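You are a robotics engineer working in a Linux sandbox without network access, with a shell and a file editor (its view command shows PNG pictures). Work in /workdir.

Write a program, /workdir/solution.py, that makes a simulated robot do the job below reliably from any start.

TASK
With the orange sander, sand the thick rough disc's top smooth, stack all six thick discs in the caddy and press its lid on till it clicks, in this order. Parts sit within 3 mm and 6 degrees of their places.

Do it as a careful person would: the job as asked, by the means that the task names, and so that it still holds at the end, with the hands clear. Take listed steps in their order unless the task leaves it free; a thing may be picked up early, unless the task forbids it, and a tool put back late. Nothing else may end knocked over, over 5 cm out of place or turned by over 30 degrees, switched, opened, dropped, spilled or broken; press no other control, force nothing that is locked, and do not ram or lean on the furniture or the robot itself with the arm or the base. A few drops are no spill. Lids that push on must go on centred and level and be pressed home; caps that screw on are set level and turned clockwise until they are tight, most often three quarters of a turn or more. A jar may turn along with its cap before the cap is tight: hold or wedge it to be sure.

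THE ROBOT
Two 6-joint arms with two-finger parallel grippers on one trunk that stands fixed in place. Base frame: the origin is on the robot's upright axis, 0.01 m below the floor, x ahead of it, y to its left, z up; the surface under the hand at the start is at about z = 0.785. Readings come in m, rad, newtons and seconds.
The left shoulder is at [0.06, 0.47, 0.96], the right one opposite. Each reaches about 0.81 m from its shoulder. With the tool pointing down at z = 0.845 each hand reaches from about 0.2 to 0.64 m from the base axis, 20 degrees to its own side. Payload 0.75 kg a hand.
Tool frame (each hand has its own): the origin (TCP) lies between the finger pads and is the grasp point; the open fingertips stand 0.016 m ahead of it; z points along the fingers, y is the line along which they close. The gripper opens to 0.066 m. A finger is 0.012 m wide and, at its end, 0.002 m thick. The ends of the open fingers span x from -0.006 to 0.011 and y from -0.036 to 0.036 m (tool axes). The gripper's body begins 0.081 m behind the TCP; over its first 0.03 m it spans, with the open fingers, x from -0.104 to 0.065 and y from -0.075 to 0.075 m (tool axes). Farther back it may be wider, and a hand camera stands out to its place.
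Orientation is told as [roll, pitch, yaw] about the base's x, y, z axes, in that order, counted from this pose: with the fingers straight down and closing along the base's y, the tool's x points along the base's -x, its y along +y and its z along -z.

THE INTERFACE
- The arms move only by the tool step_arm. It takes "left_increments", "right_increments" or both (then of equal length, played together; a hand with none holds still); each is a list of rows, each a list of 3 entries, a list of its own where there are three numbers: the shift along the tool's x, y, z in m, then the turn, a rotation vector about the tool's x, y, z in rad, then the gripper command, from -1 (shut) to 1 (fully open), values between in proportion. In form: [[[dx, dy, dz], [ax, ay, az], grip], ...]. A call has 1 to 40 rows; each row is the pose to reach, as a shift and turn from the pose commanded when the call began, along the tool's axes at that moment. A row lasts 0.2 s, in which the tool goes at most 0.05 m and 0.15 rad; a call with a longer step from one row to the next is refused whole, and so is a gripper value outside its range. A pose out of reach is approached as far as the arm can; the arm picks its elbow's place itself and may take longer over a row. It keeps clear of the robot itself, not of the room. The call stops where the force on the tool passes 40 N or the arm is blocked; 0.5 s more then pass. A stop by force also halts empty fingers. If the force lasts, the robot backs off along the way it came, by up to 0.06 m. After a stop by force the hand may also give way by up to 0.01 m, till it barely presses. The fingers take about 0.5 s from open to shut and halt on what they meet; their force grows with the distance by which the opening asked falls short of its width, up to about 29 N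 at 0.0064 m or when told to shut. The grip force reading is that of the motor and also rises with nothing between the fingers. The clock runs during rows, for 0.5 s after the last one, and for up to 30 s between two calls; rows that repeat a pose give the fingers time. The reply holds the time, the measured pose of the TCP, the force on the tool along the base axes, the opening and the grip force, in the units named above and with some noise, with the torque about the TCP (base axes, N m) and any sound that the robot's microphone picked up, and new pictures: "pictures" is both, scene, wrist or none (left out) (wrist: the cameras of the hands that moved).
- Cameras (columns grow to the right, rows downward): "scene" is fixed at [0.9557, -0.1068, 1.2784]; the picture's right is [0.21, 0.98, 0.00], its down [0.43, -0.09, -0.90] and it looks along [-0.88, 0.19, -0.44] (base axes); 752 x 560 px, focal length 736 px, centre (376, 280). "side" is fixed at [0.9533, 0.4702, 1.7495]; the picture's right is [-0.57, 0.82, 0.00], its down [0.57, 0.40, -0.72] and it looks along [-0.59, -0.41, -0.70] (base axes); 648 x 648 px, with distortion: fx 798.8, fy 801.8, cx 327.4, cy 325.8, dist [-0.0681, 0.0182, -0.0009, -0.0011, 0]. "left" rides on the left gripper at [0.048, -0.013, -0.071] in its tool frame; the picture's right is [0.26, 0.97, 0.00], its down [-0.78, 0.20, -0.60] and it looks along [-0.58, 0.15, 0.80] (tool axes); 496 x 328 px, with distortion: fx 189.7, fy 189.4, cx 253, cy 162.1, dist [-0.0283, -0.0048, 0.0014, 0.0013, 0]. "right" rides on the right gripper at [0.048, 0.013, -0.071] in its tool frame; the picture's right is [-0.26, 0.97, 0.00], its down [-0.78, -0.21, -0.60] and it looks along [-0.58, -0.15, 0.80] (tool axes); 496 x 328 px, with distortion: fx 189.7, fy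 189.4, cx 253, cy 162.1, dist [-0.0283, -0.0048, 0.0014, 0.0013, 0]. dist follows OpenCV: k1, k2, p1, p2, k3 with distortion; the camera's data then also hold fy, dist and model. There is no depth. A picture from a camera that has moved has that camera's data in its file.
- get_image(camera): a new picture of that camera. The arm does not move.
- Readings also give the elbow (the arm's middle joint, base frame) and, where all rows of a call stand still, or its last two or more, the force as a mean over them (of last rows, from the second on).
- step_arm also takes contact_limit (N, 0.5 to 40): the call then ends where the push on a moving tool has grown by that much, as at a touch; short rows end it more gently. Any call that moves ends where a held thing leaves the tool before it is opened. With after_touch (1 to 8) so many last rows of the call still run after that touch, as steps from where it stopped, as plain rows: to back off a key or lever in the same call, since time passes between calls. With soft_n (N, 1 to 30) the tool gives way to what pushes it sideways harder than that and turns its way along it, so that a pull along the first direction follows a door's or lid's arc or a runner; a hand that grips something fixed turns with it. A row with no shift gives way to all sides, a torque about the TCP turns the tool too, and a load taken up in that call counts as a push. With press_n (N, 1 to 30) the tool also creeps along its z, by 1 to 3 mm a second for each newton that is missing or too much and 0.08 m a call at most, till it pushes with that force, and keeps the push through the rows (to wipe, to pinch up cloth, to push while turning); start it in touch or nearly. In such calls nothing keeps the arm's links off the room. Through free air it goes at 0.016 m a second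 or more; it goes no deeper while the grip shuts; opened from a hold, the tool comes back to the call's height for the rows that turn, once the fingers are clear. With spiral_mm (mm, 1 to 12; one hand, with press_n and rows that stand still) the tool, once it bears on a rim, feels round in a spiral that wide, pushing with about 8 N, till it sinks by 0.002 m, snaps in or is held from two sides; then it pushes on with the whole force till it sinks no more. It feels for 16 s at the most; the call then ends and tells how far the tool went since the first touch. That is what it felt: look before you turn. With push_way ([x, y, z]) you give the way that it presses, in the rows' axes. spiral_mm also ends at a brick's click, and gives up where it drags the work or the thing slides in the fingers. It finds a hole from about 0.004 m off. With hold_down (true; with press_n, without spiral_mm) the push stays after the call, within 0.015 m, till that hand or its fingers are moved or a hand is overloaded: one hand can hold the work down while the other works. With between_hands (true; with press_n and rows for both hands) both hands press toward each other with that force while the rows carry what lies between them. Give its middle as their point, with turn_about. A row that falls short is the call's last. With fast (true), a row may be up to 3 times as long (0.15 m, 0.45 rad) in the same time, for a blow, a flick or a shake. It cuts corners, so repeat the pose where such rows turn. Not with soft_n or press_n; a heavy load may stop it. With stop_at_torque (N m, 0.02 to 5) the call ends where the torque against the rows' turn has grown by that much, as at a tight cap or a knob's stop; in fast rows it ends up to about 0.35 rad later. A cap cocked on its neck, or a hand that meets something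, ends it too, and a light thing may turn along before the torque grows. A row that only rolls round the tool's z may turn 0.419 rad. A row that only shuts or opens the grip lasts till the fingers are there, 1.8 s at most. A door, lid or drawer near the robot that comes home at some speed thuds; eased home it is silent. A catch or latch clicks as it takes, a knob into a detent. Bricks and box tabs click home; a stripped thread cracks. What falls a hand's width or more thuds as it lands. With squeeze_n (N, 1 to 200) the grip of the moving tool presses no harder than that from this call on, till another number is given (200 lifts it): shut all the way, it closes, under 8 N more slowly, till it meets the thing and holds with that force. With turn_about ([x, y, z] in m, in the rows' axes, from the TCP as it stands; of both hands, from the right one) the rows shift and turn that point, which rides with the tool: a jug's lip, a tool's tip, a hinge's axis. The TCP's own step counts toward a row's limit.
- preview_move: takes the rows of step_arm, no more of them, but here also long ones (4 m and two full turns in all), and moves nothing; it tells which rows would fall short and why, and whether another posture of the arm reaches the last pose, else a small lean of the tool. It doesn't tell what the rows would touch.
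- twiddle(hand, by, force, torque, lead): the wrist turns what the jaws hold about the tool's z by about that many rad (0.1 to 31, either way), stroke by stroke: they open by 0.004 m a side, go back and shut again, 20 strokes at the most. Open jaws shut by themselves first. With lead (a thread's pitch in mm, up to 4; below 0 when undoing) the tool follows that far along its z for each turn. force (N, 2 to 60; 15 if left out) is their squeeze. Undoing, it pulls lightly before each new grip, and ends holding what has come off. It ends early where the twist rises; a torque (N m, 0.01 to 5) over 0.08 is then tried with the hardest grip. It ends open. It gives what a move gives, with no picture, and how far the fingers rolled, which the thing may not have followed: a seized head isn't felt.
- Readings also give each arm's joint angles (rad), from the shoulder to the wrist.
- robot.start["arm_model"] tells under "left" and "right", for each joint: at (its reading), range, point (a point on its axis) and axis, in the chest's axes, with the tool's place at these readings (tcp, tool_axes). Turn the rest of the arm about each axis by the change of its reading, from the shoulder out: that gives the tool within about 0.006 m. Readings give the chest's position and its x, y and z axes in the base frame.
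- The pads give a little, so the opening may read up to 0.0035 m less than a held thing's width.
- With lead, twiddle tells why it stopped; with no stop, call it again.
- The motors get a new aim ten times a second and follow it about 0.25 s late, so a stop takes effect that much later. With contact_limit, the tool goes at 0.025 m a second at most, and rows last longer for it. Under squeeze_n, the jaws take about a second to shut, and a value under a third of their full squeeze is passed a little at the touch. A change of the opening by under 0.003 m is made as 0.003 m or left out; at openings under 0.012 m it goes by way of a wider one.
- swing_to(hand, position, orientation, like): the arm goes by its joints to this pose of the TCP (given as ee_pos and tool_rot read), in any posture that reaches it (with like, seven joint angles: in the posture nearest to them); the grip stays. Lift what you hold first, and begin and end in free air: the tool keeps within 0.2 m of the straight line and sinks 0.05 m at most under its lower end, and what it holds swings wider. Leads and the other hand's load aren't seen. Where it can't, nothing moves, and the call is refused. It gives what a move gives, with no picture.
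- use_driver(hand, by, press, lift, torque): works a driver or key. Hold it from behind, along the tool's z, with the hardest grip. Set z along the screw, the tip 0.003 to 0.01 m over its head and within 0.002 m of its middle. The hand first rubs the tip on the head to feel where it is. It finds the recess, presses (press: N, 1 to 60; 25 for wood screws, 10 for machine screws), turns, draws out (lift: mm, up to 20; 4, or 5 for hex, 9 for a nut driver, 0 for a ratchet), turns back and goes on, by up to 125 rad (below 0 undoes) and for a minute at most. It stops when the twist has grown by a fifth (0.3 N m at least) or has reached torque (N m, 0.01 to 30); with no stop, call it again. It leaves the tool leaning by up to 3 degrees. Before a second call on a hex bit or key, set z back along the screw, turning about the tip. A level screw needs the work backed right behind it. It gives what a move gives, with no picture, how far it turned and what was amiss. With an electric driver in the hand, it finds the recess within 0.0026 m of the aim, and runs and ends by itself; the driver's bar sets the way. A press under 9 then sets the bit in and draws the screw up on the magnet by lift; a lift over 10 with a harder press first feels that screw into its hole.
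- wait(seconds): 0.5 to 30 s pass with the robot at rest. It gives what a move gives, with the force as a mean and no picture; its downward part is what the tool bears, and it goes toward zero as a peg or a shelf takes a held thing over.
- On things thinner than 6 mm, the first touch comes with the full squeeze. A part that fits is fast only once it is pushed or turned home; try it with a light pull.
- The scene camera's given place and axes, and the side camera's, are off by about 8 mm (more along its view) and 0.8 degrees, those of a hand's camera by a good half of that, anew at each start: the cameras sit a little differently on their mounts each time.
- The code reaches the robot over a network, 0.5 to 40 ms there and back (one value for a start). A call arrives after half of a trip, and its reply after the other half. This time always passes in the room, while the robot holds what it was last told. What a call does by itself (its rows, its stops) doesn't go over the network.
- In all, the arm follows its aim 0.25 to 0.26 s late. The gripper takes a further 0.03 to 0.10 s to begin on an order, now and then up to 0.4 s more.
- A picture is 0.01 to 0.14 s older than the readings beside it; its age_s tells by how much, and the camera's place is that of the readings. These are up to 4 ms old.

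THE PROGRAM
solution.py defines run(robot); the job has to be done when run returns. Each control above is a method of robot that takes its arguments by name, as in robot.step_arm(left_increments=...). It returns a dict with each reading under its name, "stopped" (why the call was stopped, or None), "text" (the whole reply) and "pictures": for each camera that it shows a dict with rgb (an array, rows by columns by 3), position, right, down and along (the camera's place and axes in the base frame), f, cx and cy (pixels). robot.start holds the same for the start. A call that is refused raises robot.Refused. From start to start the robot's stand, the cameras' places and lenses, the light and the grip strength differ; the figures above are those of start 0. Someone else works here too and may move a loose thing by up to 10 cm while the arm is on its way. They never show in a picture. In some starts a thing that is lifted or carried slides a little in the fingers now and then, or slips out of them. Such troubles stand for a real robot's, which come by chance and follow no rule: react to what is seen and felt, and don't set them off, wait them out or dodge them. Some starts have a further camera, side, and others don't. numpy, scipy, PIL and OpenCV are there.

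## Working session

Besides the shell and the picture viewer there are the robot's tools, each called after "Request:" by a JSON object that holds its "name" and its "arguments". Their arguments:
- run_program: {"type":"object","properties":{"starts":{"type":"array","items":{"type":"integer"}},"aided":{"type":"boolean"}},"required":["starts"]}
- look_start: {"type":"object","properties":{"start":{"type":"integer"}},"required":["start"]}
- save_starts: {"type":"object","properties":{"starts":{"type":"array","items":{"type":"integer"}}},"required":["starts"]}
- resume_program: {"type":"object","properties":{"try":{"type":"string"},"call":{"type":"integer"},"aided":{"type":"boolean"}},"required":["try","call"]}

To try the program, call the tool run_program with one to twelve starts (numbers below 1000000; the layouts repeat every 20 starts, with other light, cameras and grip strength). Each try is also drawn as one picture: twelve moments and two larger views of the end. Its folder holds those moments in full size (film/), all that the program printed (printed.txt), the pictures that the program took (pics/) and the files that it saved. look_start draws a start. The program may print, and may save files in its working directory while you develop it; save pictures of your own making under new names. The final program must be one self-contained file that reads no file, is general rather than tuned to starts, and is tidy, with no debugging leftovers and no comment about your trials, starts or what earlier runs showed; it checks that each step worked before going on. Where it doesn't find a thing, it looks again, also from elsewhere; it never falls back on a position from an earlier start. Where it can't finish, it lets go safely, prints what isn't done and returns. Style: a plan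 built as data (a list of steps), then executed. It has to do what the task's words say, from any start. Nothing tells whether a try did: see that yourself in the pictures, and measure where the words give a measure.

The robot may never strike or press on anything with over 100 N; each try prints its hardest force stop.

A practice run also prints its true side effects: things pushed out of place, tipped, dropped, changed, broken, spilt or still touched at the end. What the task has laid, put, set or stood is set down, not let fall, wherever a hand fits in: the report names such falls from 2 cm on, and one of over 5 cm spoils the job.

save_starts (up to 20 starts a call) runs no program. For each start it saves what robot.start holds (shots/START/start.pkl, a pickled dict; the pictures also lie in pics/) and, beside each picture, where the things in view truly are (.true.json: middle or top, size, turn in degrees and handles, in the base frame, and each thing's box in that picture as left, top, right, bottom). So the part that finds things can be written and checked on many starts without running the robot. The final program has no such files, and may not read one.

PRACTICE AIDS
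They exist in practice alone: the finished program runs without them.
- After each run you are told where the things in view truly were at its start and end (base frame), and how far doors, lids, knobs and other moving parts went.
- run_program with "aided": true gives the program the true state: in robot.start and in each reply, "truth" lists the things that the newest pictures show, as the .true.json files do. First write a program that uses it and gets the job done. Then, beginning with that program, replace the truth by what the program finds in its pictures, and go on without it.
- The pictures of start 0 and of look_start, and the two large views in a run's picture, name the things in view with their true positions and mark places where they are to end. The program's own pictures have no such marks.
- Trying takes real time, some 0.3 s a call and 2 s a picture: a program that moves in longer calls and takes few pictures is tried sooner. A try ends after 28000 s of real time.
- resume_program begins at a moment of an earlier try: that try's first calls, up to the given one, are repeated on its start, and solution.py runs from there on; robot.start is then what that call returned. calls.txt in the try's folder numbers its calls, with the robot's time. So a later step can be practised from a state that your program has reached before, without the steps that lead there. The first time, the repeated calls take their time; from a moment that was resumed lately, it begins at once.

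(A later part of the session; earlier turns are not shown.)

Request:
{"name": "run_program", "arguments": {"starts": [3100,4201,5302,6403,7504,8605,9706,10807,11908,12009,13110,14213]}}

```text
start 3100: the program ran to its end; ended at 324 s after 175 calls; force stops 0; side effects: none; picture: runs/018_start3100/film.png
truly, at the start (base frame, m): orange sander middle [0.307, -0.151, 0.806], turned -92.0 degrees; thick rough disc middle [0.312, -0.011, 0.805], turned -92.0 degrees; thick sanded disc middle [0.418, 0.181, 0.801], turned -92.0 degrees; thick sanded disc middle [0.415, 0.101, 0.801], turned -55.0 degrees; thick sanded disc middle [0.413, 0.021, 0.801], turned -18.0 degrees; thick sanded disc middle [0.41, -0.059, 0.801], turned 19.0 degrees; thick sanded disc middle [0.408, -0.139, 0.801], turned 56.0 degrees; caddy lid middle [0.319, 0.224, 0.804], turned -92.0 degrees; sanding board middle [0.355, 0.023, 0.789], turned -92.0 degrees; wooden blank middle [0.448, -0.31, 0.827], turned 7.0 degrees; wooden blank middle [0.501, -0.12, 0.774], turned -72.0 degrees; disc caddy middle [0.316, 0.129, 0.814], turned -92.0 degrees; wooden blank middle [0.447, -0.31, 0.818], turned -29.0 degrees; white tape strip middle [0.447, -0.34, 0.853], turned -24.0 degrees; folded sandpaper middle [0.518, -0.168, 0.783], its own corners [[0.482, -0.148, 0.773], [0.484, -0.157, 0.804], [0.547, -0.145, 0.804], [0.545, -0.137, 0.773]], 53% lying open; narrow-taped wooden blank middle [0.45, -0.348, 0.85], turned -89.0 degrees
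truly, at the end (base frame, m): orange sander middle [0.307, -0.151, 0.806], turned -92.0 degrees; thick rough disc middle [0.317, 0.129, 0.798], turned -85.0 degrees; thick sanded disc middle [0.317, 0.129, 0.828], turned -94.0 degrees; thick sanded disc middle [0.317, 0.128, 0.822], turned -55.0 degrees; thick sanded disc middle [0.318, 0.128, 0.816], turned -17.0 degrees; thick sanded disc middle [0.318, 0.129, 0.81], turned 19.0 degrees; thick sanded disc middle [0.317, 0.128, 0.804], turned 57.0 degrees; caddy lid middle [0.317, 0.129, 0.846], turned -91.0 degrees; drill battery middle [0.279, 0.406, 0.808], turned -92.0 degrees; wooden key fob middle [0.415, -0.363, 0.837], turned -75.0 degrees; white tape strip middle [0.447, -0.34, 0.853], turned -24.0 degrees; narrow-taped wooden blank middle [0.45, -0.348, 0.85], turned -89.0 degrees; cordless drill middle [0.372, 0.372, 0.812], turned -92.0 degrees; wooden blank middle [0.456, -0.36, 0.844], turned -51.0 degrees; drill direction switch middle [0.414, 0.378, 0.813], slid to 0.003 (shut -0.003, open 0.003); wooden blank middle [0.465, -0.354, 0.845], turned -19.0 degrees
truly, parts that move: drill trigger slides from 0 (shut) to 8 (open) mm: -0 at the start, -0 to -0 on the way, -0 at the end; drill direction switch slides from -3 (shut) to 3 (open) mm: 3 at the start, 3 to 3 on the way, 3 at the end; drill speed slider slides from 0 (shut) to 10 (open) mm: 0 at the start, 0 to 0 on the way, 0 at the end
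Trying to sand the rough disc's top: the sander is not in the fingers
Done.

start 4201: the program ran to its end; ended at 284 s after 153 calls; force stops 0; side effects: none; picture: runs/018_start4201/film.png
truly, at the start (base frame, m): orange sander middle [0.34, -0.213, 0.802], turned -91.0 degrees; thick rough disc middle [0.344, -0.073, 0.801], turned -91.0 degrees; thick sanded disc middle [0.449, 0.119, 0.797], turned -91.0 degrees; thick sanded disc middle [0.447, 0.039, 0.797], turned -54.0 degrees; thick sanded disc middle [0.445, -0.041, 0.797], turned -17.0 degrees; thick sanded disc middle [0.443, -0.121, 0.797], turned 20.0 degrees; thick sanded disc middle [0.441, -0.201, 0.797], turned 57.0 degrees; caddy lid middle [0.35, 0.162, 0.8], turned -91.0 degrees; disc caddy middle [0.347, 0.067, 0.81], turned -91.0 degrees; sanding board middle [0.387, -0.039, 0.785], turned -91.0 degrees; cordless drill middle [0.401, 0.311, 0.808], turned -91.0 degrees; drill battery middle [0.308, 0.343, 0.804], turned -91.0 degrees; sanded wooden disc middle [0.538, 0.025, 0.777], turned -91.0 degrees; sanded wooden disc middle [0.546, 0.043, 0.773], turned -91.0 degrees; sanded wooden disc middle [0.531, 0.011, 0.77], turned -91.0 degrees; drill trigger middle [0.431, 0.338, 0.805], slid to -0.0 (shut 0.0, open 0.008)
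truly, at the end (base frame, m): orange sander middle [0.34, -0.214, 0.802], turned -92.0 degrees; thick rough disc middle [0.346, 0.067, 0.794], turned -93.0 degrees; thick sanded disc middle [0.346, 0.067, 0.824], turned -91.0 degrees; thick sanded disc middle [0.346, 0.066, 0.818], turned -51.0 degrees; thick sanded disc middle [0.346, 0.066, 0.812], turned -22.0 degrees; thick sanded disc middle [0.346, 0.066, 0.806], turned 23.0 degrees; thick sanded disc middle [0.347, 0.067, 0.8], turned 59.0 degrees; caddy lid middle [0.347, 0.067, 0.842], turned -90.0 degrees; drill battery middle [0.308, 0.343, 0.804], turned -91.0 degrees; white tape strip middle [0.481, -0.402, 0.849], turned -23.0 degrees; narrow-taped wooden blank middle [0.485, -0.41, 0.846], turned -89.0 degrees; wooden blank middle [0.491, -0.421, 0.84], turned -51.0 degrees; cordless drill middle [0.401, 0.311, 0.808], turned -91.0 degrees; black cash book cover middle [0.378, 0.368, 0.776], turned to -0.0 degrees (shut 0.0, open 175.0); black cash book middle [0.378, 0.367, 0.773], turned -91.0 degrees; wooden blank middle [0.5, -0.415, 0.841], turned -19.0 degrees
truly, parts that move: drill trigger slides from 0 (shut) to 8 (open) mm: -0 at the start, -0 to -0 on the way, -0 at the end; black cash book cover turns from 0 (shut) to 175 (open) degrees: -0 at the start, -0 to -0 on the way, -0 at the end; drill torque collar turns from 0 (shut) to 288 (open) degrees: 288 at the start, 288 to 288 on the way, 288 at the end; chuck sleeve turns from 0 (shut) to 180 (open) degrees: 0 at the start, 0 to 0 on the way, 0 at the end; drill speed slider slides from 0 (shut) to 10 (open) mm: 0 at the start, 0 to 0 on the way, 0 at the end; patterned exercise book cover turns from 0 (shut) to 175 (open) degrees: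 -0 at the start, -0 to -0 on the way, -0 at the end
Done.

start 5302: the program ran to its end; ended at 267 s after 135 calls; force stops 0; side effects: none; picture: runs/018_start5302/film.png
truly, at the start (base frame, m): orange sander middle [0.356, -0.247, 0.814], turned -93.0 degrees; thick rough disc middle [0.364, -0.107, 0.814], turned -93.0 degrees; thick sanded disc middle [0.475, 0.082, 0.81], turned -93.0 degrees; thick sanded disc middle [0.47, 0.002, 0.81], turned -56.0 degrees; thick sanded disc middle [0.465, -0.078, 0.81], turned -19.0 degrees; thick sanded disc middle [0.461, -0.158, 0.81], turned 18.0 degrees; thick sanded disc middle [0.456, -0.237, 0.81], turned 55.0 degrees; caddy lid middle [0.377, 0.128, 0.812], turned -93.0 degrees; disc caddy middle [0.372, 0.033, 0.823], turned -93.0 degrees; sanding board middle [0.408, -0.074, 0.798], turned -93.0 degrees; drill battery middle [0.342, 0.311, 0.817], turned -93.0 degrees; cordless drill middle [0.433, 0.275, 0.82], turned -93.0 degrees; drill direction switch middle [0.476, 0.279, 0.821], slid to 0.003 (shut -0.003, open 0.003); black cash book cover middle [0.412, 0.333, 0.788], turned to -0.0 degrees (shut 0.0, open 175.0); wooden blank middle [0.55, -0.22, 0.782], turned -73.0 degrees; black cash book middle [0.412, 0.332, 0.785], turned -93.0 degrees
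truly, at the end (base frame, m): orange sander middle [0.356, -0.247, 0.814], turned -93.0 degrees; thick rough disc middle [0.372, 0.033, 0.807], turned -101.0 degrees; thick sanded disc middle [0.371, 0.033, 0.837], turned -95.0 degrees; thick sanded disc middle [0.371, 0.033, 0.831], turned -59.0 degrees; thick sanded disc middle [0.372, 0.032, 0.825], turned -20.0 degrees; thick sanded disc middle [0.371, 0.033, 0.819], turned 17.0 degrees; thick sanded disc middle [0.372, 0.032, 0.813], turned 53.0 degrees; caddy lid middle [0.372, 0.032, 0.854], turned -95.0 degrees; drill battery middle [0.342, 0.311, 0.817], turned -93.0 degrees; wooden key fob middle [0.457, -0.462, 0.846], turned -76.0 degrees; white tape strip middle [0.49, -0.44, 0.862], turned -25.0 degrees; narrow-taped wooden blank middle [0.494, -0.448, 0.858], turned -91.0 degrees; wooden blank middle [0.499, -0.459, 0.852], turned -53.0 degrees; shrink-wrapped fob pack middle [0.451, -0.461, 0.813], turned -91.0 degrees; wooden blank middle [0.492, -0.409, 0.835], turned 6.0 degrees; black cash book cover middle [0.412, 0.333, 0.788], turned to -0.0 degrees (shut 0.0, open 175.0)
truly, parts that move: drill direction switch slides from -3 (shut) to 3 (open) mm: 3 at the start, 3 to 3 on the way, 3 at the end; black cash book cover turns from 0 (shut) to 175 (open) degrees: -0 at the start, -0 to -0 on the way, -0 at the end; drill speed slider slides from 0 (shut) to 10 (open) mm: 0 at the start, 0 to 0 on the way, 0 at the end
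Done.

start 6403: the program ran to its end; ended at 309 s after 164 calls; force stops 0; side effects: none; picture: runs/018_start6403/film.png
truly, at the start (base frame, m): orange sander middle [0.367, -0.116, 0.801], turned -95.0 degrees; thick rough disc middle [0.38, 0.023, 0.8], turned -95.0 degrees; thick sanded disc middle [0.498, 0.208, 0.796], turned -95.0 degrees; thick sanded disc middle [0.49, 0.129, 0.796], turned -58.0 degrees; thick sanded disc middle [0.483, 0.049, 0.796], turned -21.0 degrees; thick sanded disc middle [0.475, -0.031, 0.796], turned 16.0 degrees; thick sanded disc middle [0.468, -0.11, 0.796], turned 53.0 degrees; caddy lid middle [0.402, 0.257, 0.799], turned -95.0 degrees; disc caddy middle [0.393, 0.163, 0.809], turned -95.0 degrees; cordless drill middle [0.463, 0.402, 0.806], turned -95.0 degrees; drill direction switch middle [0.506, 0.405, 0.807], slid to 0.003 (shut -0.003, open 0.003); drill battery middle [0.373, 0.441, 0.803], turned -95.0 degrees; drill trigger middle [0.495, 0.428, 0.804], slid to -0.0 (shut 0.0, open 0.008); sanding board middle [0.425, 0.054, 0.784], turned -95.0 degrees; drill speed slider middle [0.567, 0.396, 0.805], slid to 0.0 (shut 0.0, open 0.01); wooden blank middle [0.486, -0.283, 0.813], turned 91.0 degrees
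truly, at the end (base frame, m): orange sander middle [0.364, -0.118, 0.801], turned -96.0 degrees; thick rough disc middle [0.393, 0.163, 0.793], turned -93.0 degrees; thick sanded disc middle [0.393, 0.163, 0.823], turned -101.0 degrees; thick sanded disc middle [0.393, 0.163, 0.817], turned -63.0 degrees; thick sanded disc middle [0.393, 0.162, 0.811], turned -22.0 degrees; thick sanded disc middle [0.393, 0.162, 0.805], turned -16.0 degrees; thick sanded disc middle [0.393, 0.162, 0.799], turned 50.0 degrees; caddy lid middle [0.393, 0.163, 0.841], turned -96.0 degrees; drill battery middle [0.373, 0.441, 0.803], turned -95.0 degrees; wooden key fob middle [0.461, -0.335, 0.832], turned -78.0 degrees; white tape strip middle [0.495, -0.314, 0.848], turned -27.0 degrees; narrow-taped wooden blank middle [0.497, -0.322, 0.845], turned -93.0 degrees; wooden blank middle [0.503, -0.334, 0.839], turned -55.0 degrees; shrink-wrapped fob pack middle [0.455, -0.334, 0.8], turned -93.0 degrees; cordless drill middle [0.463, 0.402, 0.806], turned -95.0 degrees; wooden blank middle [0.512, -0.328, 0.839], turned -22.0 degrees
truly, parts that move: drill direction switch slides from -3 (shut) to 3 (open) mm: 3 at the start, 3 to 3 on the way, 3 at the end; drill trigger slides from 0 (shut) to 8 (open) mm: -0 at the start, -0 to -0 on the way, -0 at the end; drill speed slider slides from 0 (shut) to 10 (open) mm: 0 at the start, 0 to 0 on the way, 0 at the end
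Done.

start 7504: the program ran to its end; ended at 319 s after 172 calls; force stops 0; side effects: none; picture: runs/018_start7504/film.png
truly, at the start (base frame, m): orange sander middle [0.358, -0.121, 0.804], turned -88.0 degrees; thick rough disc middle [0.353, 0.019, 0.803], turned -88.0 degrees; thick sanded disc middle [0.446, 0.218, 0.799], turned -88.0 degrees; thick sanded disc middle [0.449, 0.138, 0.799], turned -51.0 degrees; thick sanded disc middle [0.452, 0.058, 0.799], turned -14.0 degrees; thick sanded disc middle [0.455, -0.022, 0.799], turned 23.0 degrees; thick sanded disc middle [0.458, -0.102, 0.799], turned 60.0 degrees; caddy lid middle [0.344, 0.254, 0.802], turned -88.0 degrees; cordless drill middle [0.386, 0.405, 0.81], turned -88.0 degrees; sanding board middle [0.394, 0.055, 0.787], turned -88.0 degrees; drill direction switch middle [0.428, 0.414, 0.811], slid to 0.003 (shut -0.003, open 0.003); disc caddy middle [0.348, 0.159, 0.812], turned -88.0 degrees; drill trigger middle [0.415, 0.435, 0.807], slid to -0.0 (shut 0.0, open 0.008); drill battery middle [0.291, 0.432, 0.806], turned -88.0 degrees; drill speed slider middle [0.489, 0.413, 0.808], slid to 0.0 (shut 0.0, open 0.01); drill torque collar middle [0.464, 0.454, 0.808], turned to 288.0 degrees (shut 0.0, open 288.0)
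truly, at the end (base frame, m): orange sander middle [0.358, -0.121, 0.804], turned -88.0 degrees; thick rough disc middle [0.347, 0.16, 0.796], turned -94.0 degrees; thick sanded disc middle [0.347, 0.159, 0.826], turned -91.0 degrees; thick sanded disc middle [0.347, 0.16, 0.82], turned -52.0 degrees; thick sanded disc middle [0.347, 0.159, 0.814], turned -14.0 degrees; thick sanded disc middle [0.348, 0.16, 0.808], turned 23.0 degrees; thick sanded disc middle [0.347, 0.16, 0.802], turned 56.0 degrees; caddy lid middle [0.347, 0.16, 0.844], turned -88.0 degrees; drill battery middle [0.291, 0.432, 0.806], turned -88.0 degrees; cordless drill middle [0.386, 0.405, 0.81], turned -88.0 degrees; drill direction switch middle [0.428, 0.414, 0.811], slid to 0.003 (shut -0.003, open 0.003); black cash book cover middle [0.359, 0.461, 0.778], turned to -0.0 degrees (shut 0.0, open 175.0); black cash book middle [0.36, 0.46, 0.775], turned -87.0 degrees; patterned exercise book cover middle [0.435, 0.46, 0.782], turned to -0.0 degrees (shut 0.0, open 175.0); drill speed slider middle [0.489, 0.413, 0.808], slid to 0.0 (shut 0.0, open 0.01); patterned exercise book middle [0.435, 0.459, 0.78], turned -85.0 degrees
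truly, parts that move: drill direction switch slides from -3 (shut) to 3 (open) mm: 3 at the start, 3 to 3 on the way, 3 at the end; drill trigger slides from 0 (shut) to 8 (open) mm: -0 at the start, -0 to -0 on the way, -0 at the end; drill speed slider slides from 0 (shut) to 10 (open) mm: 0 at the start, 0 to 0 on the way, 0 at the end; drill torque collar turns from 0 (shut) to 288 (open) degrees: 288 at the start, 288 to 288 on the way, 288 at the end; black cash book cover turns from 0 (shut) to 175 (open) degrees: -0 at the start, -0 to -0 on the way, -0 at the end; patterned exercise book cover turns from 0 (shut) to 175 (open) degrees: -0 at the start, -0 to -0 on the way, -0 at the end
Trying to sand the rough disc's top: the sander is not in the fingers
Done.

start 8605: the program ran to its end; ended at 299 s after 163 calls; force stops 0; side effects: none; picture: runs/018_start8605/film.png
truly, at the start (base frame, m): orange sander middle [0.313, -0.257, 0.81], turned -93.0 degrees; thick rough disc middle [0.321, -0.117, 0.81], turned -93.0 degrees; thick sanded disc middle [0.432, 0.072, 0.806], turned -93.0 degrees; thick sanded disc middle [0.428, -0.008, 0.806], turned -56.0 degrees; thick sanded disc middle [0.423, -0.088, 0.806], turned -19.0 degrees; thick sanded disc middle [0.419, -0.168, 0.806], turned 18.0 degrees; thick sanded disc middle [0.414, -0.247, 0.806], turned 55.0 degrees; caddy lid middle [0.334, 0.118, 0.808], turned -93.0 degrees; disc caddy middle [0.329, 0.023, 0.819], turned -93.0 degrees; narrow-taped wooden blank middle [0.452, -0.458, 0.854], turned -91.0 degrees; sanding board middle [0.365, -0.084, 0.794], turned -93.0 degrees; wooden key fob middle [0.416, -0.472, 0.842], turned -76.0 degrees; wooden blank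 middle [0.508, -0.23, 0.778], turned -73.0 degrees; folded sandpaper middle [0.524, -0.28, 0.787], its own corners [[0.489, -0.259, 0.777], [0.49, -0.267, 0.808], [0.553, -0.257, 0.808], [0.552, -0.249, 0.777]], 53% lying open; open carton middle [0.488, -0.446, 0.844], turned -91.0 degrees; shrink-wrapped fob pack middle [0.41, -0.472, 0.809], turned -91.0 degrees
truly, at the end (base frame, m): orange sander middle [0.313, -0.257, 0.81], turned -93.0 degrees; thick rough disc middle [0.329, 0.021, 0.803], turned -94.0 degrees; thick sanded disc middle [0.328, 0.022, 0.833], turned -87.0 degrees; thick sanded disc middle [0.329, 0.021, 0.827], turned -48.0 degrees; thick sanded disc middle [0.329, 0.021, 0.821], turned -14.0 degrees; thick sanded disc middle [0.329, 0.021, 0.815], turned 22.0 degrees; thick sanded disc middle [0.329, 0.021, 0.809], turned 56.0 degrees; caddy lid middle [0.329, 0.022, 0.851], turned -90.0 degrees; white tape strip middle [0.449, -0.45, 0.858], turned -25.0 degrees; wooden key fob middle [0.416, -0.472, 0.842], turned -76.0 degrees; narrow-taped wooden blank middle [0.452, -0.458, 0.854], turned -91.0 degrees; drill battery middle [0.298, 0.3, 0.813], turned -93.0 degrees; wooden blank middle [0.458, -0.469, 0.848], turned -53.0 degrees; wooden blank middle [0.451, -0.419, 0.831], turned 6.0 degrees; wooden blank middle [0.467, -0.464, 0.849], turned -20.0 degrees; shrink-wrapped fob pack middle [0.41, -0.472, 0.809], turned -91.0 degrees
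truly, parts that move: black cash book cover turns from 0 (shut) to 175 (open) degrees: -0 at the start, -0 to -0 on the way, -0 at the end; drill trigger slides from 0 (shut) to 8 (open) mm: -0 at the start, -0 to -0 on the way, -0 at the end; drill direction switch slides from -3 (shut) to 3 (open) mm: 3 at the start, 3 to 3 on the way, 3 at the end; drill speed slider slides from 0 (shut) to 10 (open) mm: 0 at the start, 0 to 0 on the way, 0 at the end
Trying to sand the rough disc's top: the sander is not in the fingers
Done.

start 9706: the program ran to its end; ended at 288 s after 153 calls; force stops 0; side effects: none; picture: runs/018_start9706/film.png
truly, at the start (base frame, m): orange sander middle [0.301, -0.187, 0.81], turned -91.0 degrees; thick rough disc middle [0.303, -0.047, 0.81], turned -91.0 degrees; thick sanded disc middle [0.405, 0.146, 0.806], turned -91.0 degrees; thick sanded disc middle [0.404, 0.067, 0.806], turned -54.0 degrees; thick sanded disc middle [0.403, -0.013, 0.806], turned -17.0 degrees; thick sanded disc middle [0.402, -0.093, 0.806], turned 20.0 degrees; thick sanded disc middle [0.401, -0.173, 0.806], turned 57.0 degrees; caddy lid middle [0.305, 0.188, 0.808], turned -91.0 degrees; disc caddy middle [0.304, 0.093, 0.819], turned -91.0 degrees; sanding board middle [0.345, -0.013, 0.794], turned -91.0 degrees; wooden blank middle [0.494, -0.152, 0.778], turned -71.0 degrees; cordless drill middle [0.354, 0.337, 0.816], turned -91.0 degrees; sanded wooden disc middle [0.495, 0.053, 0.785], turned -91.0 degrees; sanded wooden disc middle [0.494, 0.023, 0.782], turned -91.0 degrees; sanded wooden disc middle [0.489, 0.04, 0.778], turned -91.0 degrees; sanded wooden disc middle [0.503, 0.072, 0.781], turned -91.0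 degrees
truly, at the end (base frame, m): orange sander middle [0.301, -0.187, 0.81], turned -91.0 degrees; thick rough disc middle [0.304, 0.093, 0.803], turned -86.0 degrees; thick sanded disc middle [0.304, 0.093, 0.833], turned -94.0 degrees; thick sanded disc middle [0.304, 0.093, 0.827], turned -53.0 degrees; thick sanded disc middle [0.305, 0.092, 0.821], turned -16.0 degrees; thick sanded disc middle [0.305, 0.092, 0.815], turned 22.0 degrees; thick sanded disc middle [0.304, 0.093, 0.809], turned 58.0 degrees; caddy lid middle [0.305, 0.093, 0.85], turned -90.0 degrees; wooden key fob middle [0.413, -0.397, 0.842], turned -74.0 degrees; white tape strip middle [0.445, -0.374, 0.858], turned -23.0 degrees; drill battery middle [0.261, 0.369, 0.813], turned -91.0 degrees; narrow-taped wooden blank middle [0.449, -0.382, 0.854], turned -88.0 degrees; drill trigger middle [0.384, 0.365, 0.814], slid to -0.0 (shut 0.0, open 0.008); wooden blank middle [0.455, -0.393, 0.848], turned -50.0 degrees; cordless drill middle [0.354, 0.337, 0.816], turned -91.0 degrees; drill direction switch middle [0.397, 0.344, 0.817], slid to 0.003 (shut -0.003, open 0.003)
truly, parts that move: drill trigger slides from 0 (shut) to 8 (open) mm: -0 at the start, -0 to -0 on the way, -0 at the end; drill direction switch slides from -3 (shut) to 3 (open) mm: 3 at the start, 3 to 3 on the way, 3 at the end; black cash book cover turns from 0 (shut) to 175 (open) degrees: -0 at the start, -0 to -0 on the way, -0 at the end
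Done.

start 10807: the program ran to its end; ended at 283 s after 148 calls; force stops 0; side effects: none; picture: runs/018_start10807/film.png
truly, at the start (base frame, m): orange sander middle [0.382, -0.237, 0.818], turned -91.0 degrees; thick rough disc middle [0.385, -0.097, 0.817], turned -91.0 degrees; thick sanded disc middle [0.489, 0.095, 0.813], turned -91.0 degrees; thick sanded disc middle [0.487, 0.015, 0.813], turned -54.0 degrees; thick sanded disc middle [0.486, -0.065, 0.813], turned -17.0 degrees; thick sanded disc middle [0.484, -0.145, 0.813], turned 20.0 degrees; thick sanded disc middle [0.482, -0.225, 0.813], turned 57.0 degrees; caddy lid middle [0.39, 0.138, 0.816], turned -91.0 degrees; sanding board middle [0.428, -0.063, 0.801], turned -91.0 degrees; disc caddy middle [0.388, 0.043, 0.826], turned -91.0 degrees; wooden blank middle [0.576, -0.204, 0.786], turned -71.0 degrees; drill battery middle [0.348, 0.319, 0.82], turned -91.0 degrees; wooden blank middle [0.513, -0.395, 0.829], turned 95.0 degrees; wooden blank middle [0.525, -0.395, 0.839], turned 8.0 degrees; sanded wooden disc middle [0.577, -0.029, 0.789], turned -91.0 degrees; wooden blank middle [0.489, -0.399, 0.804], turned 82.0 degrees
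truly, at the end (base frame, m): orange sander middle [0.383, -0.238, 0.818], turned -92.0 degrees; thick rough disc middle [0.387, 0.043, 0.81], turned -94.0 degrees; thick sanded disc middle [0.387, 0.043, 0.84], turned -89.0 degrees; thick sanded disc middle [0.387, 0.043, 0.834], turned -54.0 degrees; thick sanded disc middle [0.388, 0.043, 0.828], turned -18.0 degrees; thick sanded disc middle [0.387, 0.043, 0.822], turned 19.0 degrees; thick sanded disc middle [0.387, 0.043, 0.816], turned 56.0 degrees; caddy lid middle [0.387, 0.043, 0.858], turned -89.0 degrees; drill battery middle [0.348, 0.319, 0.82], turned -91.0 degrees; wooden key fob middle [0.492, -0.449, 0.849], turned -74.0 degrees; black cash book cover middle [0.417, 0.344, 0.792], turned to -0.0 degrees (shut 0.0, open 175.0); black cash book middle [0.417, 0.342, 0.788], turned -91.0 degrees; white tape strip middle [0.524, -0.426, 0.865], turned -23.0 degrees; drill trigger middle [0.471, 0.314, 0.821], slid to -0.0 (shut 0.0, open 0.008); cordless drill middle [0.441, 0.287, 0.823], turned -91.0 degrees; narrow-taped wooden blank middle [0.527, -0.433, 0.861], turned -89.0 degrees
truly, parts that move: black cash book cover turns from 0 (shut) to 175 (open) degrees: -0 at the start, -0 to -0 on the way, -0 at the end; drill trigger slides from 0 (shut) to 8 (open) mm: -0 at the start, -0 to -0 on the way, -0 at the end; drill direction switch slides from -3 (shut) to 3 (open) mm: 3 at the start, 3 to 3 on the way, 3 at the end; drill speed slider slides from 0 (shut) to 10 (open) mm: 0 at the start, 0 to 0 on the way, 0 at the end
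Done.

start 11908: the program ran to its end; ended at 303 s after 173 calls; force stops 0; side effects: none; picture: runs/018_start11908/film.png
truly, at the start (base frame, m): orange sander middle [0.377, -0.225, 0.806], turned -87.0 degrees; thick rough disc middle [0.369, -0.085, 0.805], turned -87.0 degrees; thick sanded disc middle [0.458, 0.116, 0.801], turned -87.0 degrees; thick sanded disc middle [0.462, 0.036, 0.801], turned -50.0 degrees; thick sanded disc middle [0.467, -0.044, 0.801], turned -13.0 degrees; thick sanded disc middle [0.472, -0.124, 0.801], turned 24.0 degrees; thick sanded disc middle [0.476, -0.204, 0.801], turned 61.0 degrees; caddy lid middle [0.356, 0.15, 0.804], turned -87.0 degrees; disc caddy middle [0.361, 0.055, 0.814], turned -87.0 degrees; sanding board middle [0.409, -0.047, 0.789], turned -87.0 degrees; cordless drill middle [0.394, 0.302, 0.812], turned -87.0 degrees; drill battery middle [0.299, 0.327, 0.808], turned -87.0 degrees; drill direction switch middle [0.436, 0.312, 0.812], slid to 0.003 (shut -0.003, open 0.003); drill trigger middle [0.422, 0.333, 0.809], slid to -0.0 (shut 0.0, open 0.008); wooden blank middle [0.568, -0.176, 0.774], turned -67.0 degrees; small tape roll middle [0.534, 0.23, 0.781], turned -87.0 degrees
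truly, at the end (base frame, m): orange sander middle [0.376, -0.225, 0.806], turned -87.0 degrees; thick rough disc middle [0.361, 0.054, 0.798], turned -81.0 degrees; thick sanded disc middle [0.361, 0.053, 0.828], turned -86.0 degrees; thick sanded disc middle [0.361, 0.053, 0.822], turned -47.0 degrees; thick sanded disc middle [0.361, 0.053, 0.816], turned -10.0 degrees; thick sanded disc middle [0.361, 0.053, 0.81], turned 28.0 degrees; thick sanded disc middle [0.361, 0.054, 0.804], turned 62.0 degrees; caddy lid middle [0.361, 0.054, 0.846], turned -84.0 degrees; drill battery middle [0.299, 0.327, 0.808], turned -87.0 degrees; drill trigger middle [0.422, 0.333, 0.809], slid to -0.0 (shut 0.0, open 0.008); black cash book cover middle [0.366, 0.358, 0.78], turned to -0.0 degrees (shut 0.0, open 175.0); cordless drill middle [0.394, 0.302, 0.812], turned -87.0 degrees; black cash book middle [0.367, 0.356, 0.777], turned -86.0 degrees; drill direction switch middle [0.436, 0.312, 0.812], slid to 0.003 (shut -0.003, open 0.003); scrap backing board middle [0.366, 0.511, 0.781], turned -3.0 degrees; patterned exercise book cover middle [0.442, 0.358, 0.784], turned to -0.0 degrees (shut 0.0, open 175.0)
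truly, parts that move: drill direction switch slides from -3 (shut) to 3 (open) mm: 3 at the start, 3 to 3 on the way, 3 at the end; drill trigger slides from 0 (shut) to 8 (open) mm: -0 at the start, -0 to -0 on the way, -0 at the end; black cash book cover turns from 0 (shut) to 175 (open) degrees: -0 at the start, -0 to -0 on the way, -0 at the end; chuck sleeve turns from 0 (shut) to 180 (open) degrees: 0 at the start, 0 to 0 on the way, 0 at the end; drill torque collar turns from 0 (shut) to 288 (open) degrees: 288 at the start, 288 to 288 on the way, 288 at the end; patterned exercise book cover turns from 0 (shut) to 175 (open) degrees: -0 at the start, -0 to -0 on the way, -0 at the end
Done.

start 12009: the program ran to its end; ended at 297 s after 158 calls; force stops 0; side effects: none; picture: runs/018_start12009/film.png
truly, at the start (base frame, m): orange sander middle [0.299, -0.175, 0.808], turned -89.0 degrees; thick rough disc middle [0.297, -0.035, 0.808], turned -89.0 degrees; thick sanded disc middle [0.394, 0.161, 0.804], turned -89.0 degrees; thick sanded disc middle [0.395, 0.081, 0.804], turned -52.0 degrees; thick sanded disc middle [0.396, 0.001, 0.804], turned -15.0 degrees; thick sanded disc middle [0.398, -0.079, 0.804], turned 22.0 degrees; thick sanded disc middle [0.399, -0.159, 0.804], turned 59.0 degrees; caddy lid middle [0.293, 0.2, 0.806], turned -89.0 degrees; disc caddy middle [0.295, 0.105, 0.817], turned -89.0 degrees; sanding board middle [0.338, 0.001, 0.792], turned -89.0 degrees; cordless drill middle [0.339, 0.351, 0.814], turned -89.0 degrees; drill direction switch middle [0.381, 0.358, 0.815], slid to 0.003 (shut -0.003, open 0.003); drill battery middle [0.244, 0.38, 0.811], turned -89.0 degrees; drill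 trigger middle [0.368, 0.38, 0.812], slid to -0.0 (shut 0.0, open 0.008); drill speed slider middle [0.442, 0.356, 0.812], slid to 0.0 (shut 0.0, open 0.01); small tape roll middle [0.475, 0.272, 0.784], turned -89.0 degrees
truly, at the end (base frame, m): orange sander middle [0.299, -0.175, 0.808], turned -89.0 degrees; thick rough disc middle [0.296, 0.105, 0.801], turned -88.0 degrees; thick sanded disc middle [0.296, 0.105, 0.831], turned -88.0 degrees; thick sanded disc middle [0.296, 0.105, 0.825], turned -50.0 degrees; thick sanded disc middle [0.295, 0.105, 0.819], turned -14.0 degrees; thick sanded disc middle [0.296, 0.105, 0.813], turned 24.0 degrees; thick sanded disc middle [0.295, 0.105, 0.807], turned 60.0 degrees; caddy lid middle [0.295, 0.105, 0.848], turned -87.0 degrees; wooden key fob middle [0.417, -0.382, 0.84], turned -72.0 degrees; white tape strip middle [0.448, -0.358, 0.856], turned -21.0 degrees; drill trigger middle [0.368, 0.38, 0.812], slid to -0.0 (shut 0.0, open 0.008); drill battery middle [0.244, 0.38, 0.811], turned -89.0 degrees; cordless drill middle [0.339, 0.351, 0.814], turned -89.0 degrees; narrow-taped wooden blank middle [0.452, -0.365, 0.852], turned -87.0 degrees; drill direction switch middle [0.381, 0.358, 0.815], slid to 0.003 (shut -0.003, open 0.003); wooden blank middle [0.458, -0.377, 0.846], turned -49.0 degrees
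truly, parts that move: drill direction switch slides from -3 (shut) to 3 (open) mm: 3 at the start, 3 to 3 on the way, 3 at the end; drill trigger slides from 0 (shut) to 8 (open) mm: -0 at the start, -0 to -0 on the way, -0 at the end; drill speed slider slides from 0 (shut) to 10 (open) mm: 0 at the start, 0 to 0 on the way, 0 at the end; drill torque collar turns from 0 (shut) to 288 (open) degrees: 288 at the start, 288 to 288 on the way, 288 at the end
Done.

start 13110: the program ran to its end; ended at 393 s after 209 calls; force stops 0; side effects: none; picture: runs/018_start13110/film.png
truly, at the start (base frame, m): orange sander middle [0.44, -0.229, 0.811], turned -86.0 degrees; thick rough disc middle [0.429, -0.089, 0.811], turned -86.0 degrees; thick sanded disc middle [0.514, 0.113, 0.807], turned -86.0 degrees; thick sanded disc middle [0.52, 0.033, 0.807], turned -49.0 degrees; thick sanded disc middle [0.526, -0.047, 0.807], turned -12.0 degrees; thick sanded disc middle [0.532, -0.127, 0.807], turned 25.0 degrees; thick sanded disc middle [0.538, -0.206, 0.807], turned 62.0 degrees; caddy lid middle [0.411, 0.145, 0.809], turned -86.0 degrees; disc caddy middle [0.418, 0.05, 0.82], turned -86.0 degrees; sanding board middle [0.468, -0.051, 0.794], turned -86.0 degrees; drill battery middle [0.352, 0.321, 0.813], turned -86.0 degrees; cordless drill middle [0.447, 0.298, 0.817], turned -86.0 degrees; wooden blank middle [0.629, -0.177, 0.779], turned -66.0 degrees; sanded wooden disc middle [0.614, -0.003, 0.782], turned -86.0 degrees; sanded wooden disc middle [0.607, 0.014, 0.779], turned -86.0 degrees; black cash book cover middle [0.418, 0.353, 0.785], turned to -0.0 degrees (shut 0.0, open 175.0)
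truly, at the end (base frame, m): orange sander middle [0.44, -0.229, 0.811], turned -85.0 degrees; thick rough disc middle [0.418, 0.05, 0.804], turned -93.0 degrees; thick sanded disc middle [0.418, 0.05, 0.833], turned -85.0 degrees; thick sanded disc middle [0.417, 0.05, 0.827], turned -78.0 degrees; thick sanded disc middle [0.418, 0.05, 0.821], turned -11.0 degrees; thick sanded disc middle [0.418, 0.05, 0.815], turned 25.0 degrees; thick sanded disc middle [0.418, 0.05, 0.809], turned 61.0 degrees; caddy lid middle [0.418, 0.05, 0.851], turned -85.0 degrees; drill battery middle [0.352, 0.321, 0.813], turned -86.0 degrees; black cash book cover middle [0.418, 0.353, 0.785], turned to -0.0 degrees (shut 0.0, open 175.0); black cash book middle [0.419, 0.352, 0.782], turned -85.0 degrees; cordless drill middle [0.447, 0.298, 0.817], turned -86.0 degrees; scrap backing board middle [0.416, 0.506, 0.787], turned -2.0 degrees; chuck sleeve middle [0.526, 0.381, 0.815], turned to 0.0 degrees (shut 0.0, open 180.0); drill torque collar middle [0.523, 0.35, 0.815], turned to 288.0 degrees (shut 0.0, open 288.0); patterned exercise book cover middle [0.494, 0.355, 0.789], turned to -0.0 degrees (shut 0.0, open 175.0)
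truly, parts that move: black cash book cover turns from 0 (shut) to 175 (open) degrees: -0 at the start, -0 to -0 on the way, -0 at the end; chuck sleeve turns from 0 (shut) to 180 (open) degrees: 0 at the start, 0 to 0 on the way, 0 at the end; drill torque collar turns from 0 (shut) to 288 (open) degrees: 288 at the start, 288 to 288 on the way, 288 at the end; patterned exercise book cover turns from 0 (shut) to 175 (open) degrees: -0 at the start, -0 to -0 on the way, -0 at the end
Done.

start 14213: the program ran to its end; ended at 276 s after 137 calls; force stops 0; side effects: none; picture: runs/018_start14213/film.png
truly, at the start (base frame, m): orange sander middle [0.374, -0.189, 0.803], turned -86.0 degrees; thick rough disc middle [0.364, -0.05, 0.803], turned -86.0 degrees; thick sanded disc middle [0.451, 0.152, 0.799], turned -86.0 degrees; thick sanded disc middle [0.456, 0.072, 0.799], turned -49.0 degrees; thick sanded disc middle [0.462, -0.008, 0.799], turned -12.0 degrees; thick sanded disc middle [0.467, -0.088, 0.799], turned 25.0 degrees; thick sanded disc middle [0.473, -0.168, 0.799], turned 62.0 degrees; caddy lid middle [0.348, 0.185, 0.801], turned -86.0 degrees; disc caddy middle [0.355, 0.09, 0.812], turned -86.0 degrees; sanding board middle [0.404, -0.012, 0.786], turned -86.0 degrees; wooden blank middle [0.519, -0.335, 0.815], turned 100.0 degrees; wooden blank middle [0.53, -0.334, 0.824], turned 13.0 degrees; drill battery middle [0.29, 0.362, 0.805], turned -86.0 degrees; wooden blank middle [0.564, -0.139, 0.771], turned -66.0 degrees; wooden blank middle [0.495, -0.341, 0.79], turned 87.0 degrees; cordless drill middle [0.386, 0.338, 0.809], turned -86.0 degrees
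truly, at the end (base frame, m): orange sander middle [0.372, -0.188, 0.803], turned -87.0 degrees; thick rough disc middle [0.354, 0.092, 0.796], turned -78.0 degrees; thick sanded disc middle [0.354, 0.092, 0.825], turned -84.0 degrees; thick sanded disc middle [0.353, 0.092, 0.819], turned -46.0 degrees; thick sanded disc middle [0.354, 0.092, 0.813], turned -11.0 degrees; thick sanded disc middle [0.354, 0.092, 0.807], turned 27.0 degrees; thick sanded disc middle [0.354, 0.092, 0.801], turned 65.0 degrees; caddy lid middle [0.354, 0.092, 0.843], turned -82.0 degrees; drill battery middle [0.29, 0.362, 0.805], turned -86.0 degrees; drill trigger middle [0.413, 0.368, 0.807], slid to -0.0 (shut 0.0, open 0.008); cordless drill middle [0.386, 0.338, 0.809], turned -86.0 degrees; drill direction switch middle [0.428, 0.347, 0.81], slid to 0.003 (shut -0.003, open 0.003); black cash book cover middle [0.357, 0.393, 0.777], turned to -0.0 degrees (shut 0.0, open 175.0); black cash book middle [0.357, 0.391, 0.774], turned -85.0 degrees; drill torque collar middle [0.462, 0.389, 0.807], turned to 288.0 degrees (shut 0.0, open 288.0); chuck sleeve middle [0.465, 0.419, 0.807], turned to 0.0 degrees (shut 0.0, open 180.0)
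truly, parts that move: drill trigger slides from 0 (shut) to 8 (open) mm: -0 at the start, -0 to -0 on the way, -0 at the end; drill direction switch slides from -3 (shut) to 3 (open) mm: 3 at the start, 3 to 3 on the way, 3 at the end; black cash book cover turns from 0 (shut) to 175 (open) degrees: -0 at the start, -0 to -0 on the way, -0 at the end; drill torque collar turns from 0 (shut) to 288 (open) degrees: 288 at the start, 288 to 288 on the way, 288 at the end; chuck sleeve turns from 0 (shut) to 180 (open) degrees: 0 at the start, 0 to 0 on the way, 0 at the end; drill speed slider slides from 0 (shut) to 10 (open) mm: 0 at the start, 0 to 0 on the way, 0 at the end
Done.
```

```bash
cd /workdir/runs && ls 018_start3100 018_start3100/pics | head -40; for s in 3100 7504 8605; do echo == $s; sed -n 1,32p 018_start$s/calls.txt | cut -c1-200; done
```

```text
018_start3100:
calls.txt
film
film.png
pics
printed.txt
solution.py

018_start3100/pics:
000_left.json
000_left.png
000_right.json
000_right.png
000_scene.json
000_scene.png
000_side.json
000_side.png
003_scene.json
003_scene.png
004_right.json
004_right.png
005_right.json
005_right.png
006_right.json
006_right.png
008_right.json
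008_right.png
009_right.json
009_right.png
010_right.json
010_right.png
012_right.json
012_right.png
013_right.json
013_right.png
014_right.json
014_right.png
015_right.json
015_right.png
017_right.json
== 3100
1 2.4 s swing_to
2 4.7 s swing_to
3 4.7 s get_image
4 8.1 s step_arm
5 9.2 s step_arm
6 10.6 s step_arm
7 12.3 s step_arm
8 14.6 s step_arm
9 15.9 s step_arm
10 17.3 s step_arm
11 18.4 s step_arm
12 19.4 s step_arm
13 20.9 s step_arm
14 22.9 s step_arm
15 24.5 s step_arm
16 25.3 s swing_to
17 27.2 s step_arm
18 29.4 s step_arm
19 30.8 s step_arm
20 32.3 s step_arm
21 33.7 s step_arm
22 36.4 s step_arm
23 38.0 s step_arm
24 46.9 s step_arm
25 55.5 s step_arm
26 64.2 s step_arm
27 72.8 s step_arm
28 81.5 s step_arm
29 90.2 s step_arm
30 98.8 s step_arm
31 107.5 s step_arm
32 108.9 s step_arm
== 7504
1 2.5 s swing_to
2 4.5 s swing_to
3 4.5 s get_image
4 7.9 s step_arm
5 9.0 s step_arm
6 10.5 s step_arm
7 11.8 s step_arm
8 14.1 s step_arm
9 15.4 s step_arm
10 17.0 s step_arm
11 18.4 s step_arm
12 20.6 s step_arm
13 22.1 s step_arm
14 22.9 s swing_to
15 24.8 s step_arm
16 26.7 s step_arm
17 28.0 s step_arm
18 29.6 s step_arm
19 30.6 s step_arm
20 32.1 s step_arm
21 34.9 s step_arm
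22 36.7 s step_arm
23 45.3 s step_arm
24 54.0 s step_arm
25 62.6 s step_arm
26 71.2 s step_arm
27 79.8 s step_arm
28 88.5 s step_arm
29 97.1 s step_arm
30 105.7 s step_arm
31 107.4 s step_arm
32 109.5 s step_arm
== 8605
1 2.2 s swing_to
2 4.7 s swing_to
3 4.7 s get_image
4 7.4 s step_arm
5 8.6 s step_arm
6 10.1 s step_arm
7 11.4 s step_arm
8 13.7 s step_arm
9 15.2 s step_arm
10 16.6 s step_arm
11 18.6 s step_arm
12 20.7 s step_arm
13 22.3 s step_arm
14 23.1 s swing_to
15 25.0 s step_arm
16 27.1 s step_arm
17 28.3 s step_arm
18 29.8 s step_arm
19 30.8 s step_arm
20 32.2 s step_arm
21 34.7 s step_arm
22 36.5 s step_arm
23 37.6 s step_arm
24 46.2 s step_arm
25 54.9 s step_arm
26 63.5 s step_arm
27 72.2 s step_arm
28 80.8 s step_arm
29 89.4 s step_arm
30 98.1 s step_arm
31 106.9 s step_arm
32 108.3 s step_arm
```

View /workdir/runs/018_start3100/film.png

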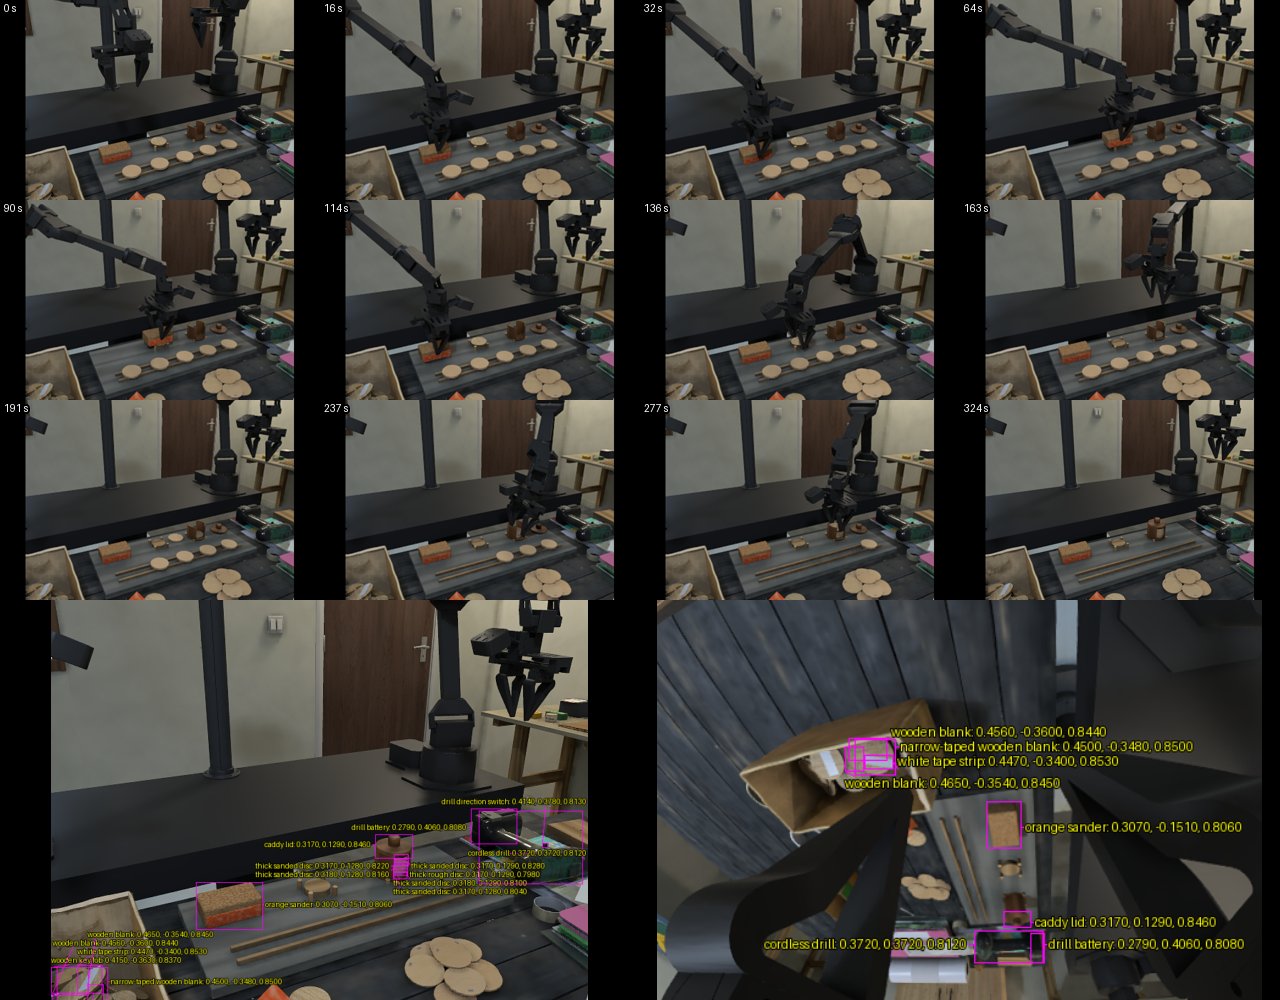

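```bash
cd /workdir && python3 - <<'EOF'
import cv2, numpy as np
rows=[]
for s,ids in ((3100,(13,14,21,22)),(7504,(11,12,20,21)),(8605,(11,12,20,21))):
    r=[]
    for i in ids:
        im=cv2.imread(f'runs/018_start{s}/pics/{i:03d}_right.png'); im=cv2.resize(im,(420,278))
        cv2.putText(im,f'{s} #{i}',(5,18),0,0.6,(0,255,255),2); r.append(im)
    rows.append(np.hstack(r))
cv2.imwrite('v/slip018.png',np.vstack(rows))
EOF
```

```text
[ WARN:0@0.027] global loadsave.cpp:275 findDecoder imread_('runs/018_start3100/pics/021_right.png'): can't open/read file: check file path/integrity
Traceback (most recent call last):
  File "<stdin>", line 6, in <module>
cv2.error: OpenCV(4.12.0) /io/opencv/modules/imgproc/src/resize.cpp:4208: error: (-215:Assertion failed) !ssize.empty() in function 'resize'
```

View /workdir/v/slip018.png

```text
The path /workdir/v/slip018.png does not exist. Please provide a valid path.
```

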